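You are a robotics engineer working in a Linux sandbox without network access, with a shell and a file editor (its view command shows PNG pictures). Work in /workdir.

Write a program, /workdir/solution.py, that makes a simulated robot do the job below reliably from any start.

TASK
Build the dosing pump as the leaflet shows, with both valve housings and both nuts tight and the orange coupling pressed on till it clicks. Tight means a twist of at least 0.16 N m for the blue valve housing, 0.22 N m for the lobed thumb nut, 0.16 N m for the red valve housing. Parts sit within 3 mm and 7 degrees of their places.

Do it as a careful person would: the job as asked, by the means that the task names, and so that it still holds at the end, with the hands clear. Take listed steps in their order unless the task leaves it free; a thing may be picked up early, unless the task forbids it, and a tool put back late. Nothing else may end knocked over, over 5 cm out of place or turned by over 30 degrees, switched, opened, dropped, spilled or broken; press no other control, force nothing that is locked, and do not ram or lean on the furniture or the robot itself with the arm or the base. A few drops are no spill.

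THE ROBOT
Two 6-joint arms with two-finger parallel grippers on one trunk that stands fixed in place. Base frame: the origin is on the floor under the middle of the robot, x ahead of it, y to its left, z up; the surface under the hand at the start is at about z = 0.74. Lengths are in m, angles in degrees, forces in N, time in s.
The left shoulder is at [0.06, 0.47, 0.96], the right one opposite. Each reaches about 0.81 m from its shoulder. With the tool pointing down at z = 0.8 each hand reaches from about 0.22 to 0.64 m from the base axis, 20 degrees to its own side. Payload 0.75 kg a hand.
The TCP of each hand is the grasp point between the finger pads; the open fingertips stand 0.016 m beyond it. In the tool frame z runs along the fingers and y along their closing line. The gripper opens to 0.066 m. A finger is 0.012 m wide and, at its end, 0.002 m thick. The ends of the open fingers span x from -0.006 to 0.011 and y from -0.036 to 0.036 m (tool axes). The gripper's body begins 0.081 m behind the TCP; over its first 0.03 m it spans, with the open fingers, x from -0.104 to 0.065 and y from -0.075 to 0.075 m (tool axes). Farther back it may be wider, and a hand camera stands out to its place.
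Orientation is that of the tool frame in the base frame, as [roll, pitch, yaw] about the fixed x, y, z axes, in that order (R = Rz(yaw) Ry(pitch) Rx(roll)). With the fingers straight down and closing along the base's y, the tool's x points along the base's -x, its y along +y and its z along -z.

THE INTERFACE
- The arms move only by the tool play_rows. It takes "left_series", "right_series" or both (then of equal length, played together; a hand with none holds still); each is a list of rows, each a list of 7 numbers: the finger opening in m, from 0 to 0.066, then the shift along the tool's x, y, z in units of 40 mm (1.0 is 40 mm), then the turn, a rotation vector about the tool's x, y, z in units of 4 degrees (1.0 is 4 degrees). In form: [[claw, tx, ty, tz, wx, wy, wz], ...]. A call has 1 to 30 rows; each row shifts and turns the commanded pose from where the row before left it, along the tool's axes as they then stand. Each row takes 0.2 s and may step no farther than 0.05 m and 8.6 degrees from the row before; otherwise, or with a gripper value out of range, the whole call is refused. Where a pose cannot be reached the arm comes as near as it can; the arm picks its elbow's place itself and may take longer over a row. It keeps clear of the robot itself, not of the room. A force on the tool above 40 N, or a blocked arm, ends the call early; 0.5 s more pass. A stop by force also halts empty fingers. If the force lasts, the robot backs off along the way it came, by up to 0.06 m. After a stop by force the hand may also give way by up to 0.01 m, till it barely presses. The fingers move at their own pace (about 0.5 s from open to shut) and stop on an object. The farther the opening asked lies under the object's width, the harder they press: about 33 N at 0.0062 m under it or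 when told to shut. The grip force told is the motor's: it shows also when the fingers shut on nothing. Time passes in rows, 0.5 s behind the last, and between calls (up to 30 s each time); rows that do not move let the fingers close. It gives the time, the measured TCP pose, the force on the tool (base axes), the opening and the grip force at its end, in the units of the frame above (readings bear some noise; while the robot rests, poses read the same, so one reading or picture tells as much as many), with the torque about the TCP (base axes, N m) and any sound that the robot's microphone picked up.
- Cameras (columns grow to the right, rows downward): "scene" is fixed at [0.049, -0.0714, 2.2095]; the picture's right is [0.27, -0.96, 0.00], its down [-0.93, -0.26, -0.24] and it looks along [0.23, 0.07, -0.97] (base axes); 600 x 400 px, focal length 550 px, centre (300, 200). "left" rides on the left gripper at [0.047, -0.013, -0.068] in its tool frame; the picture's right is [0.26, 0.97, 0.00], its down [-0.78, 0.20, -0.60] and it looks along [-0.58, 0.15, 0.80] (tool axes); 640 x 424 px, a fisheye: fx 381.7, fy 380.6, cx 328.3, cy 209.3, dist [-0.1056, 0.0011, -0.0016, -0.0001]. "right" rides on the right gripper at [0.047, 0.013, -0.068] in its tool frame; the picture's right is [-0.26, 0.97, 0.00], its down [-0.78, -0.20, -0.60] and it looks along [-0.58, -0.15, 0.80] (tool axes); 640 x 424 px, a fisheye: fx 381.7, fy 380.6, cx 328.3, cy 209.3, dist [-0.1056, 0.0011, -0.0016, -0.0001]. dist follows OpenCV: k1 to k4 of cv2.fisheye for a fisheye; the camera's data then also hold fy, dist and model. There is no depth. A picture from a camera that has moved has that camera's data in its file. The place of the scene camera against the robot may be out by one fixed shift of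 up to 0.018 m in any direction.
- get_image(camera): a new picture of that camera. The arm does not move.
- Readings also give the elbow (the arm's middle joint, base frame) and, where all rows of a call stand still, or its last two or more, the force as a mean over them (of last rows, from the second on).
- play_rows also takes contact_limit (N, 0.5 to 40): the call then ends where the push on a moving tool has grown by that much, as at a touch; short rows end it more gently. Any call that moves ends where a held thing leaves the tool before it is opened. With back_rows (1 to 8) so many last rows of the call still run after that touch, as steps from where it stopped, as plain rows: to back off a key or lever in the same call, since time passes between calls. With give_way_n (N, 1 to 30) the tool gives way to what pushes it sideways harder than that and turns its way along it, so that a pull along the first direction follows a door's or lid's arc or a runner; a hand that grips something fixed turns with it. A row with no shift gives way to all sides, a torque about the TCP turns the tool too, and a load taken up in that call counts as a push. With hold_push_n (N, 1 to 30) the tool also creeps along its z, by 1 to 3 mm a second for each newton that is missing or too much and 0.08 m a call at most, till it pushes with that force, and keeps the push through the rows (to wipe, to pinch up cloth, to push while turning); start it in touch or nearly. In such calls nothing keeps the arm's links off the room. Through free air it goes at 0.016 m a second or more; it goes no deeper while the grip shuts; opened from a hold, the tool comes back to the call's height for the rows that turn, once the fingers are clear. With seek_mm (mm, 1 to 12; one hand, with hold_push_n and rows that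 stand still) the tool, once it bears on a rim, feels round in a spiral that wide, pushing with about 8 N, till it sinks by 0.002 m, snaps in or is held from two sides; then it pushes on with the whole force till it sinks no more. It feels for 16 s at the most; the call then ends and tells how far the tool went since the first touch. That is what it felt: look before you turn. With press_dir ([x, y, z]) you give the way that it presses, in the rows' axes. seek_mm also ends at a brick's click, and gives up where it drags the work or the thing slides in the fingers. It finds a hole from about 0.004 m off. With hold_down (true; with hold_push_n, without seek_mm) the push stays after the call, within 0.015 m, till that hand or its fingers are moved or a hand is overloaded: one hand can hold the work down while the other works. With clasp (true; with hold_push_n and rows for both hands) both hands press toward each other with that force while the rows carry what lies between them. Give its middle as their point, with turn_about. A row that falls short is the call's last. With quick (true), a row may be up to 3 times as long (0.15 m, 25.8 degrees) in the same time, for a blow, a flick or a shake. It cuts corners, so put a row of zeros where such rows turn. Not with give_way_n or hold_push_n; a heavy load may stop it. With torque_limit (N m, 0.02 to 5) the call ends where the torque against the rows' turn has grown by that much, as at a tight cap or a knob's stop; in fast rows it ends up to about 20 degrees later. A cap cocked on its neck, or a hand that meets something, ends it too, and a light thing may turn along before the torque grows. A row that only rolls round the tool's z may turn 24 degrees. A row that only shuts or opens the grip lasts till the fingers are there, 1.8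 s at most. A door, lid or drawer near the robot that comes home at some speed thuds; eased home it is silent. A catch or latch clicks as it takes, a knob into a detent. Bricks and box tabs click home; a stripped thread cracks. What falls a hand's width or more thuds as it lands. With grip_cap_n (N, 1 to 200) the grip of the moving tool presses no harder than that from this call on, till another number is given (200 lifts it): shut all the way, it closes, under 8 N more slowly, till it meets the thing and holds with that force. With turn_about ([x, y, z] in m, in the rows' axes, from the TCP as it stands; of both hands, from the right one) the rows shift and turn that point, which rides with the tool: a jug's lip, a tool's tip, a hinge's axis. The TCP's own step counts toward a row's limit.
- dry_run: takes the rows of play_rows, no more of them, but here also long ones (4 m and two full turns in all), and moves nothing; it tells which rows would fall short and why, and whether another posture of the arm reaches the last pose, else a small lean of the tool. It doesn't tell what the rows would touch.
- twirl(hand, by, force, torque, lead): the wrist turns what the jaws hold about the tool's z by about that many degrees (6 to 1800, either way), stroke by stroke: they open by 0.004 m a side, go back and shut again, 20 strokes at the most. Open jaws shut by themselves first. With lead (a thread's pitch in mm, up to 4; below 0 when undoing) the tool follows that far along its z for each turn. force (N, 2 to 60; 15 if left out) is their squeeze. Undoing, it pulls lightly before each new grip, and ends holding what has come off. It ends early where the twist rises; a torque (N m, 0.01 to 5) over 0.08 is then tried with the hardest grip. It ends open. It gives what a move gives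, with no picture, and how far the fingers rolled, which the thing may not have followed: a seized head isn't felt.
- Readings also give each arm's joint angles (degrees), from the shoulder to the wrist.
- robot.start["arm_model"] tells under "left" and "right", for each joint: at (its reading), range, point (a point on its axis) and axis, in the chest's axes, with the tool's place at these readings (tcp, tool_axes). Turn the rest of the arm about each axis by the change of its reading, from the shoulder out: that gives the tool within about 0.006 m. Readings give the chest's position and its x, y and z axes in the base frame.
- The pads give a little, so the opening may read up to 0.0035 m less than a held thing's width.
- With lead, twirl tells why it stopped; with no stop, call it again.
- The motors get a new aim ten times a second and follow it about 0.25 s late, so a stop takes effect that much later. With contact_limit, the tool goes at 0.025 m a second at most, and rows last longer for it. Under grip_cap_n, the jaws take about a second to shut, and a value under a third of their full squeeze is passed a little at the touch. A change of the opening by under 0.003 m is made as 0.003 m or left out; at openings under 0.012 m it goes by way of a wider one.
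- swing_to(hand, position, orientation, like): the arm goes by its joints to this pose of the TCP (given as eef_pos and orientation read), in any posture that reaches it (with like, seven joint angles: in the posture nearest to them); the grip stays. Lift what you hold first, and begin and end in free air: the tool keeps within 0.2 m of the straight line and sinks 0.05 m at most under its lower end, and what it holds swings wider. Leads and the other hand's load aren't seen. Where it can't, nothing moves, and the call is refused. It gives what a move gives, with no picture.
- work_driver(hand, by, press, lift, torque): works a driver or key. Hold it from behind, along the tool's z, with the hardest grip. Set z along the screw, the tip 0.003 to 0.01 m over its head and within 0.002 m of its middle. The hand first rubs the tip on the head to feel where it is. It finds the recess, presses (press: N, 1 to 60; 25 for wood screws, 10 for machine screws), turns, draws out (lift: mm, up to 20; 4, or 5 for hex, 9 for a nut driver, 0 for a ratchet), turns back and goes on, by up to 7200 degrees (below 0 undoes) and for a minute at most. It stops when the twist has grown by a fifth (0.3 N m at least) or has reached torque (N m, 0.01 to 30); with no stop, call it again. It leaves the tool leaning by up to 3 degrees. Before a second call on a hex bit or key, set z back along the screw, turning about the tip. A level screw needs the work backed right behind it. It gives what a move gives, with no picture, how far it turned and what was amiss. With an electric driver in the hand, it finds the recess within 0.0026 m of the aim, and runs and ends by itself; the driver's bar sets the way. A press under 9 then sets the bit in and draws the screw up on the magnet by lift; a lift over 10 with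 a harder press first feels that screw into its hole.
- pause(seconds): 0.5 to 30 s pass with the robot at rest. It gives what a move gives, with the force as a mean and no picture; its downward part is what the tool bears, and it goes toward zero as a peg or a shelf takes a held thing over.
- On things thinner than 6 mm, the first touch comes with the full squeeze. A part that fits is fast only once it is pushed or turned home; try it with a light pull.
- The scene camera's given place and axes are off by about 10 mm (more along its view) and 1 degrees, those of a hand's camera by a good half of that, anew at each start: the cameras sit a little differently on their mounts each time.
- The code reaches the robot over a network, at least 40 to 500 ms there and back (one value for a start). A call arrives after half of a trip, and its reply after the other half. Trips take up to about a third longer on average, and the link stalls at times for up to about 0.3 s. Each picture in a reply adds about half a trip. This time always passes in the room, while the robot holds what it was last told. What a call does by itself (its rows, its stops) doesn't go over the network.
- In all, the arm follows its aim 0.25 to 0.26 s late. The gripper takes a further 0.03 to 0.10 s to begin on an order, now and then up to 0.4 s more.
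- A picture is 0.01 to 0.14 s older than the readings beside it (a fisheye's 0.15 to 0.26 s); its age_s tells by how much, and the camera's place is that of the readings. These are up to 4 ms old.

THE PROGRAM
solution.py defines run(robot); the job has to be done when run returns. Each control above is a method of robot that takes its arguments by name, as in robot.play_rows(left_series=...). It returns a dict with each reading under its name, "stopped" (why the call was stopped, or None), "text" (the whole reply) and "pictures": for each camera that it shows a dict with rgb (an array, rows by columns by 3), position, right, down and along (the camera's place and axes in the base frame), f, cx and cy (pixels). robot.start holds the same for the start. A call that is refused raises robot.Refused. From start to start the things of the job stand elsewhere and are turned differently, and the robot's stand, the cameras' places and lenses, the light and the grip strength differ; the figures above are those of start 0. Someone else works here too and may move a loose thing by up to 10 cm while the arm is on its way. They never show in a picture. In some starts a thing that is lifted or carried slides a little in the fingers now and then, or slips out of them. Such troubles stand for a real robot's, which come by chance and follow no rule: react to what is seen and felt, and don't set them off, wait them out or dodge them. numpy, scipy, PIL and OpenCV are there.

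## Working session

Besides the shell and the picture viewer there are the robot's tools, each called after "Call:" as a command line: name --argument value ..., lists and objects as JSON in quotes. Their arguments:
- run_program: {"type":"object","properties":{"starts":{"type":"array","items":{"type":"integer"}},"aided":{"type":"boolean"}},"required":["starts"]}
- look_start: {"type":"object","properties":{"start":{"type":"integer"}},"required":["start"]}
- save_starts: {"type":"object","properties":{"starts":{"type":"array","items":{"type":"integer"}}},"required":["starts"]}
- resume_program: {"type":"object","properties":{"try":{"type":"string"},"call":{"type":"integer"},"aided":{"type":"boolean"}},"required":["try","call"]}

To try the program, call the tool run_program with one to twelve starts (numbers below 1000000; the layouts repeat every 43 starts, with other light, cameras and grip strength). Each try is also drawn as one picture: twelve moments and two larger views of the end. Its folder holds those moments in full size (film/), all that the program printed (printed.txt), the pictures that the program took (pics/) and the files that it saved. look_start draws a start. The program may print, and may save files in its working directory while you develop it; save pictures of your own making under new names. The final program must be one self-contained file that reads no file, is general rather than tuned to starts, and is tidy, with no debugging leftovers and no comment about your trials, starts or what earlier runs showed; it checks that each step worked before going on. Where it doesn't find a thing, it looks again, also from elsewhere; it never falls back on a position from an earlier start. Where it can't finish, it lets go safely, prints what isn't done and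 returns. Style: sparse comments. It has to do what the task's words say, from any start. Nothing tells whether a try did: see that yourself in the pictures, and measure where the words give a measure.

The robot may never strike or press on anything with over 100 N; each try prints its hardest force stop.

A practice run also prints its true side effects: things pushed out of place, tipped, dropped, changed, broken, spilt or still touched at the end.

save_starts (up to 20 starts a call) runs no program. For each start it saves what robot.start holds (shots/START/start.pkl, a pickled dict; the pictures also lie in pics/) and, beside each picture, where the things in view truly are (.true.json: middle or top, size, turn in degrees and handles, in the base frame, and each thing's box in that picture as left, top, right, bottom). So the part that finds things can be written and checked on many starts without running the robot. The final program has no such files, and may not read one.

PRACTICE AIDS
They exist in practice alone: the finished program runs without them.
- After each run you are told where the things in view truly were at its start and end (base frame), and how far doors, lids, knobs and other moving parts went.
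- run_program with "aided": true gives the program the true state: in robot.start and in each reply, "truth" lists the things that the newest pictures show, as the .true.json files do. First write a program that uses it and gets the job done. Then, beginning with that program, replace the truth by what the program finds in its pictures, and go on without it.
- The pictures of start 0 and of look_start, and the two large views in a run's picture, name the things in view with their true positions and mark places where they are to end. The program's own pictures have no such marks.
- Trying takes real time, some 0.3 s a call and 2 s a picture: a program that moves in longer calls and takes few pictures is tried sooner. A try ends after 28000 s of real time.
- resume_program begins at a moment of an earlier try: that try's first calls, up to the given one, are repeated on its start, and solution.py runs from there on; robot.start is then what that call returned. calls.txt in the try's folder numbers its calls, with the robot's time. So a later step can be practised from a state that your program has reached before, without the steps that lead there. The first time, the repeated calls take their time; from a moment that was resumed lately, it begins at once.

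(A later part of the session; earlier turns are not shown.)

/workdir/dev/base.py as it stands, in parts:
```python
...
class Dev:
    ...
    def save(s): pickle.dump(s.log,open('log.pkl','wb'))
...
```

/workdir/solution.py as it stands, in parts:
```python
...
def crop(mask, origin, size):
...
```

Call:
run_program --starts '[1337,1342,1348,1353]'

```text
start 1337: the program ran to its end; ended at 2140 s after 1362 calls; force stops 1, the hardest at 45 N; side effects: none; picture: runs/073_start1337/film.png
truly, at the start (base frame, m): valve seat middle [0.586, 0.367, 0.75], turned -140.0 degrees; valve ball middle [0.567, 0.092, 0.748], turned -174.0 degrees; ball cage middle [0.402, 0.003, 0.751], turned -36.0 degrees; brass spacer middle [0.418, -0.36, 0.745], turned -75.0 degrees; valve seat middle [0.506, 0.229, 0.75], turned 93.0 degrees; valve ball middle [0.278, 0.159, 0.748], turned -85.0 degrees; ball cage middle [0.438, 0.445, 0.751], turned 6.0 degrees; brass spacer middle [0.437, -0.467, 0.745], turned 32.0 degrees; barrel seal middle [0.615, 0.246, 0.744], turned -37.0 degrees; pump barrel middle [0.309, 0.432, 0.777], turned 22.0 degrees; pump piston middle [0.545, -0.154, 0.805], turned 10.0 degrees; rod gland middle [0.573, -0.247, 0.757], turned 96.0 degrees; pump yoke middle [0.314, -0.336, 0.745], turned 66.0 degrees; stroke sleeve middle [0.543, -0.469, 0.751], turned -159.0 degrees; blue valve housing middle [0.336, 0.049, 0.765], turned -8.0 degrees; lobed thumb nut middle [0.331, -0.221, 0.752], turned 180.0 degrees
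truly, at the end (base frame, m): brass spacer middle [0.474, -0.049, 0.874], turned -10.0 degrees; brass spacer middle [0.476, 0.046, 0.873], turned 137.0 degrees; barrel seal middle [0.475, -0.002, 0.772], turned 65.0 degrees; pump barrel middle [0.475, -0.002, 0.813], turned 125.0 degrees; pump piston middle [0.476, -0.002, 0.847], turned 16.0 degrees; rod gland middle [0.475, -0.001, 0.859], turned 143.0 degrees; pump yoke middle [0.476, -0.002, 0.863], turned -91.0 degrees; stroke sleeve middle [0.476, -0.001, 0.887], turned -59.0 degrees; blue valve housing middle [0.478, 0.1, 0.794], turned 40.0 degrees; lobed thumb nut middle [0.477, 0.046, 0.89], turned 132.0 degrees; red valve housing middle [0.474, -0.104, 0.803], turned -88.0 degrees; lobed thumb nut middle [0.475, -0.05, 0.891], turned -156.0 degrees; rod coupling middle [0.475, -0.001, 0.915], turned 8.0 degrees; ball rest middle [0.445, 0.225, 0.744], turned -90.0 degrees
Done: seat.
Done: ball.
Done: cage.
Done: blue housing.
Done: red housing.
Done: seal.
Done: barrel.
Done: piston.
Done: gland.
Done: yoke.
Done: spacer.
Done: nut.
Done: sleeve.
Done: coupling.
The pump is built.

start 1342: the program ran to its end; ended at 2061 s after 1481 calls; force stops 0; side effects: none; picture: runs/073_start1342/film.png
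truly, at the start (base frame, m): valve seat middle [0.576, -0.118, 0.75], turned -5.0 degrees; valve ball middle [0.567, 0.053, 0.748], turned 109.0 degrees; ball cage middle [0.545, -0.068, 0.751], turned -149.0 degrees; brass spacer middle [0.377, -0.336, 0.745], turned 144.0 degrees; valve seat middle [0.652, 0.169, 0.75], turned 138.0 degrees; valve ball middle [0.385, 0.054, 0.748], turned -37.0 degrees; ball cage middle [0.585, -0.198, 0.751], turned 165.0 degrees; brass spacer middle [0.504, -0.564, 0.745], turned 154.0 degrees; barrel seal middle [0.329, -0.168, 0.744], turned 74.0 degrees; pump barrel middle [0.534, 0.24, 0.777], turned -40.0 degrees; pump piston middle [0.333, -0.474, 0.805], turned 122.0 degrees; rod gland middle [0.645, -0.421, 0.757], turned 154.0 degrees; pump yoke middle [0.486, -0.422, 0.745], turned 19.0 degrees; stroke sleeve middle [0.329, -0.263, 0.751], turned -123.0 degrees; blue valve housing middle [0.468, 0.123, 0.765], turned -92.0 degrees; lobed thumb nut middle [0.721, -0.476, 0.752], turned 118.0 degrees
truly, at the end (base frame, m): brass spacer middle [0.473, -0.154, 0.874], turned -172.0 degrees; brass spacer middle [0.474, -0.249, 0.873], turned -164.0 degrees; barrel seal middle [0.474, -0.201, 0.772], turned 119.0 degrees; pump barrel middle [0.474, -0.201, 0.813], turned -39.0 degrees; pump piston middle [0.474, -0.201, 0.847], turned 157.0 degrees; rod gland middle [0.474, -0.201, 0.859], turned -168.0 degrees; pump yoke middle [0.473, -0.201, 0.863], turned 91.0 degrees; stroke sleeve middle [0.474, -0.201, 0.887], turned -122.0 degrees; blue valve housing middle [0.472, -0.099, 0.794], turned 135.0 degrees; lobed thumb nut middle [0.474, -0.249, 0.89], turned 7.0 degrees; red valve housing middle [0.475, -0.303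, 0.803], turned -33.0 degrees; lobed thumb nut middle [0.473, -0.153, 0.891], turned 30.0 degrees; rod coupling middle [0.474, -0.201, 0.914], turned 86.0 degrees
Done: seat.
Done: ball.
Done: cage.
Done: blue housing.
Done: red housing.
Done: seal.
Done: barrel.
Done: piston.
Done: gland.
Done: yoke.
Done: spacer.
Done: nut.
Done: sleeve.
Done: coupling.
The pump is built.

start 1348: the program ran to its end; ended at 2336 s after 1411 calls; force stops 0; side effects: none; picture: runs/073_start1348/film.png
truly, at the start (base frame, m): valve seat middle [0.275, 0.245, 0.75], turned 142.0 degrees; valve ball middle [0.453, 0.128, 0.748], turned 17.0 degrees; ball cage middle [0.356, 0.274, 0.751], turned -175.0 degrees; brass spacer middle [0.318, -0.478, 0.745], turned 150.0 degrees; valve seat middle [0.6, 0.034, 0.75], turned -102.0 degrees; valve ball middle [0.484, -0.2, 0.748], turned -90.0 degrees; ball cage middle [0.345, 0.335, 0.751], turned -158.0 degrees; brass spacer middle [0.412, -0.251, 0.745], turned 5.0 degrees; barrel seal middle [0.556, 0.179, 0.744], turned -131.0 degrees; pump barrel middle [0.61, 0.364, 0.777], turned -93.0 degrees; pump piston middle [0.324, -0.316, 0.805], turned -179.0 degrees; rod gland middle [0.576, -0.383, 0.757], turned 75.0 degrees; pump yoke middle [0.272, -0.199, 0.745], turned -105.0 degrees; stroke sleeve middle [0.349, -0.396, 0.751], turned -123.0 degrees; blue valve housing middle [0.328, 0.08, 0.765], turned -94.0 degrees; lobed thumb nut middle [0.311, -0.081, 0.752], turned -96.0 degrees
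truly, at the end (base frame, m): brass spacer middle [0.429, -0.097, 0.874], turned -134.0 degrees; brass spacer middle [0.43, -0.002, 0.873], turned 12.0 degrees; barrel seal middle [0.43, -0.05, 0.772], turned -51.0 degrees; pump barrel middle [0.43, -0.049, 0.813], turned -147.0 degrees; pump piston middle [0.43, -0.05, 0.847], turned -162.0 degrees; rod gland middle [0.43, -0.05, 0.859], turned 140.0 degrees; pump yoke middle [0.43, -0.05, 0.863], turned -90.0 degrees; stroke sleeve middle [0.43, -0.049, 0.887], turned -140.0 degrees; blue valve housing middle [0.43, 0.052, 0.794], turned -69.0 degrees; lobed thumb nut middle [0.43, -0.002, 0.89], turned 132.0 degrees; red valve housing middle [0.43, -0.152, 0.803], turned -45.0 degrees; lobed thumb nut middle [0.43, -0.098, 0.891], turned -75.0 degrees; rod coupling middle [0.43, -0.05, 0.914], turned 124.0 degrees
Done: seat.
Done: ball.
Trouble: the cage is no longer there.
Done: cage.
Done: blue housing.
Done: red housing.
Done: seal.
Done: barrel.
Done: piston.
Done: gland.
Done: yoke.
Done: spacer.
Done: nut.
Done: sleeve.
Done: coupling.
The pump is built.

start 1353: the program ran to its end; ended at 2127 s after 1545 calls; force stops 0; side effects: none; picture: runs/073_start1353/film.png
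truly, at the start (base frame, m): valve seat middle [0.361, -0.087, 0.75], turned -84.0 degrees; valve ball middle [0.419, -0.191, 0.748], turned 22.0 degrees; ball cage middle [0.5, 0.003, 0.751], turned 64.0 degrees; brass spacer middle [0.403, -0.401, 0.745], turned -105.0 degrees; valve seat middle [0.317, 0.162, 0.75], turned 41.0 degrees; valve ball middle [0.571, 0.003, 0.748], turned 157.0 degrees; ball cage middle [0.562, -0.2, 0.751], turned -138.0 degrees; brass spacer middle [0.354, -0.419, 0.745], turned -156.0 degrees; barrel seal middle [0.486, 0.191, 0.744], turned 96.0 degrees; pump barrel middle [0.691, 0.153, 0.777], turned -165.0 degrees; pump piston middle [0.609, -0.258, 0.805], turned -10.0 degrees; rod gland middle [0.616, -0.433, 0.757], turned -137.0 degrees; pump yoke middle [0.331, -0.218, 0.745], turned -82.0 degrees; stroke sleeve middle [0.472, -0.402, 0.751], turned -68.0 degrees; blue valve housing middle [0.565, 0.286, 0.765], turned -101.0 degrees; lobed thumb nut middle [0.569, -0.51, 0.752], turned 2.0 degrees
truly, at the end (base frame, m): brass spacer middle [0.483, -0.152, 0.874], turned -78.0 degrees; brass spacer middle [0.483, -0.248, 0.873], turned -101.0 degrees; barrel seal middle [0.483, -0.2, 0.772], turned 86.0 degrees; pump barrel middle [0.483, -0.2, 0.813], turned -142.0 degrees; pump piston middle [0.483, -0.199, 0.847], turned 7.0 degrees; rod gland middle [0.483, -0.2, 0.859], turned -105.0 degrees; pump yoke middle [0.483, -0.2, 0.863], turned -90.0 degrees; stroke sleeve middle [0.483, -0.2, 0.887], turned -15.0 degrees; blue valve housing middle [0.482, -0.098, 0.794], turned 108.0 degrees; red valve housing middle [0.483, -0.302, 0.803], turned 18.0 degrees; lobed thumb nut middle [0.483, -0.248, 0.89], turned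 -87.0 degrees
Done: seat.
Done: ball.
Done: cage.
Done: blue housing.
Done: red housing.
Done: seal.
Trouble: the barrel is no longer there.
Done: barrel.
Done: piston.
Done: gland.
Done: yoke.
Done: spacer.
Done: nut.
Done: sleeve.
Done: coupling.
The pump is built.
```

```bash
cd /workdir; cmp solution.py sol_073.py && echo same; python3 - <<'E'
from PIL import Image
import glob
for s in (1337,1342,1348,1353):
    im=Image.open(f'runs/073_start{s}/film.png'); print(s,im.size, sorted(glob.glob(f'runs/073_start{s}/film/*'))[-3:])
ims=[Image.open(f'runs/073_start{s}/film.png').convert('RGB') for s in (1337,1342,1348)]
ims=[i.crop((0,int(i.height*.55),i.width,i.height)) for i in ims]
o=Image.new('RGB',(ims[0].width,sum(i.height for i in ims)))
y=0
for i in ims: o.paste(i,(0,y)); y+=i.height
o.save('/tmp/ends073.png')
E
```

```text
same
1337 (1280, 1000) ['runs/073_start1337/film/09_1446s.png', 'runs/073_start1337/film/10_1780s.png', 'runs/073_start1337/film/11_2140s.png']
1342 (1280, 1000) ['runs/073_start1342/film/09_1390s.png', 'runs/073_start1342/film/10_1711s.png', 'runs/073_start1342/film/11_2061s.png']
1348 (1280, 1000) ['runs/073_start1348/film/09_1579s.png', 'runs/073_start1348/film/10_1946s.png', 'runs/073_start1348/film/11_2336s.png']
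1353 (1280, 1000) ['runs/073_start1353/film/09_1353s.png', 'runs/073_start1353/film/10_1766s.png', 'runs/073_start1353/film/11_2127s.png']
```

View /workdir/runs/073_start1353/film.png

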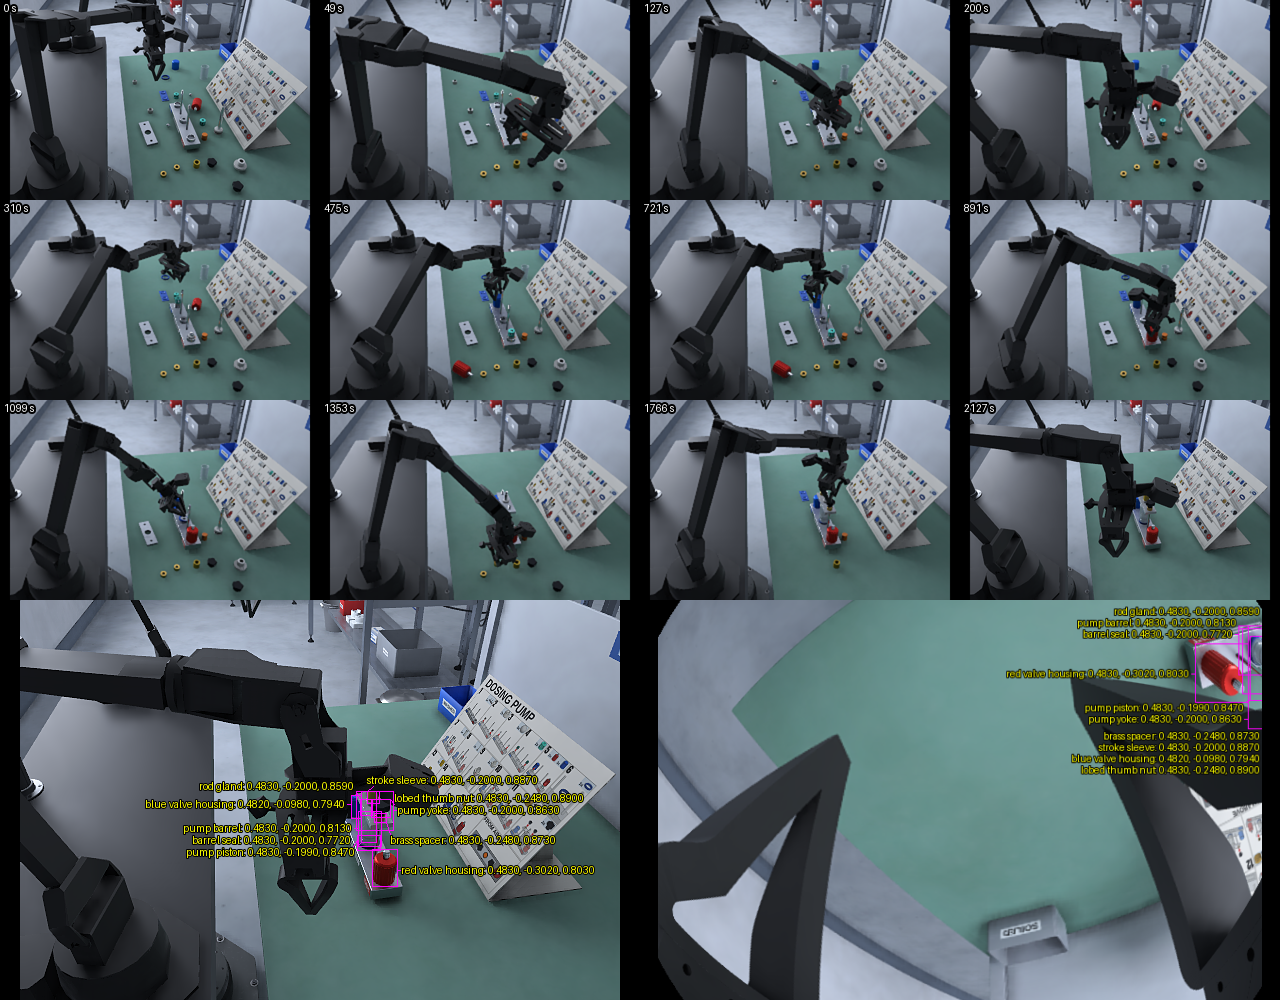

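View /tmp/ends073.png

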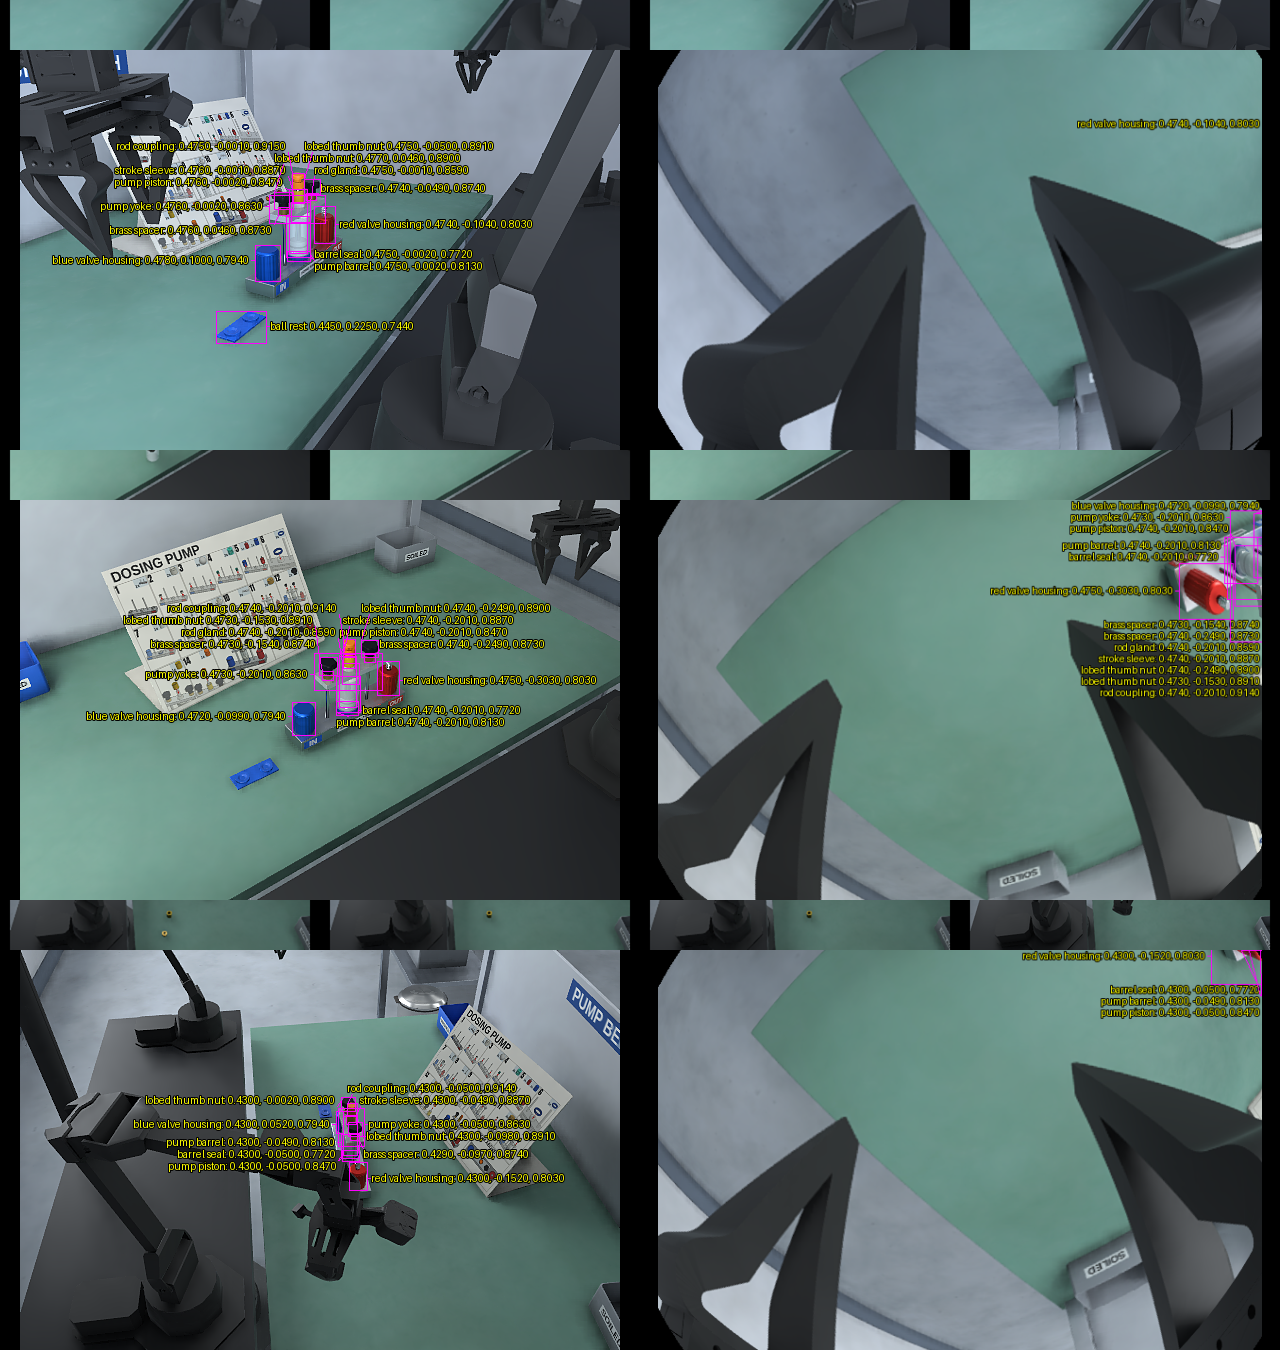

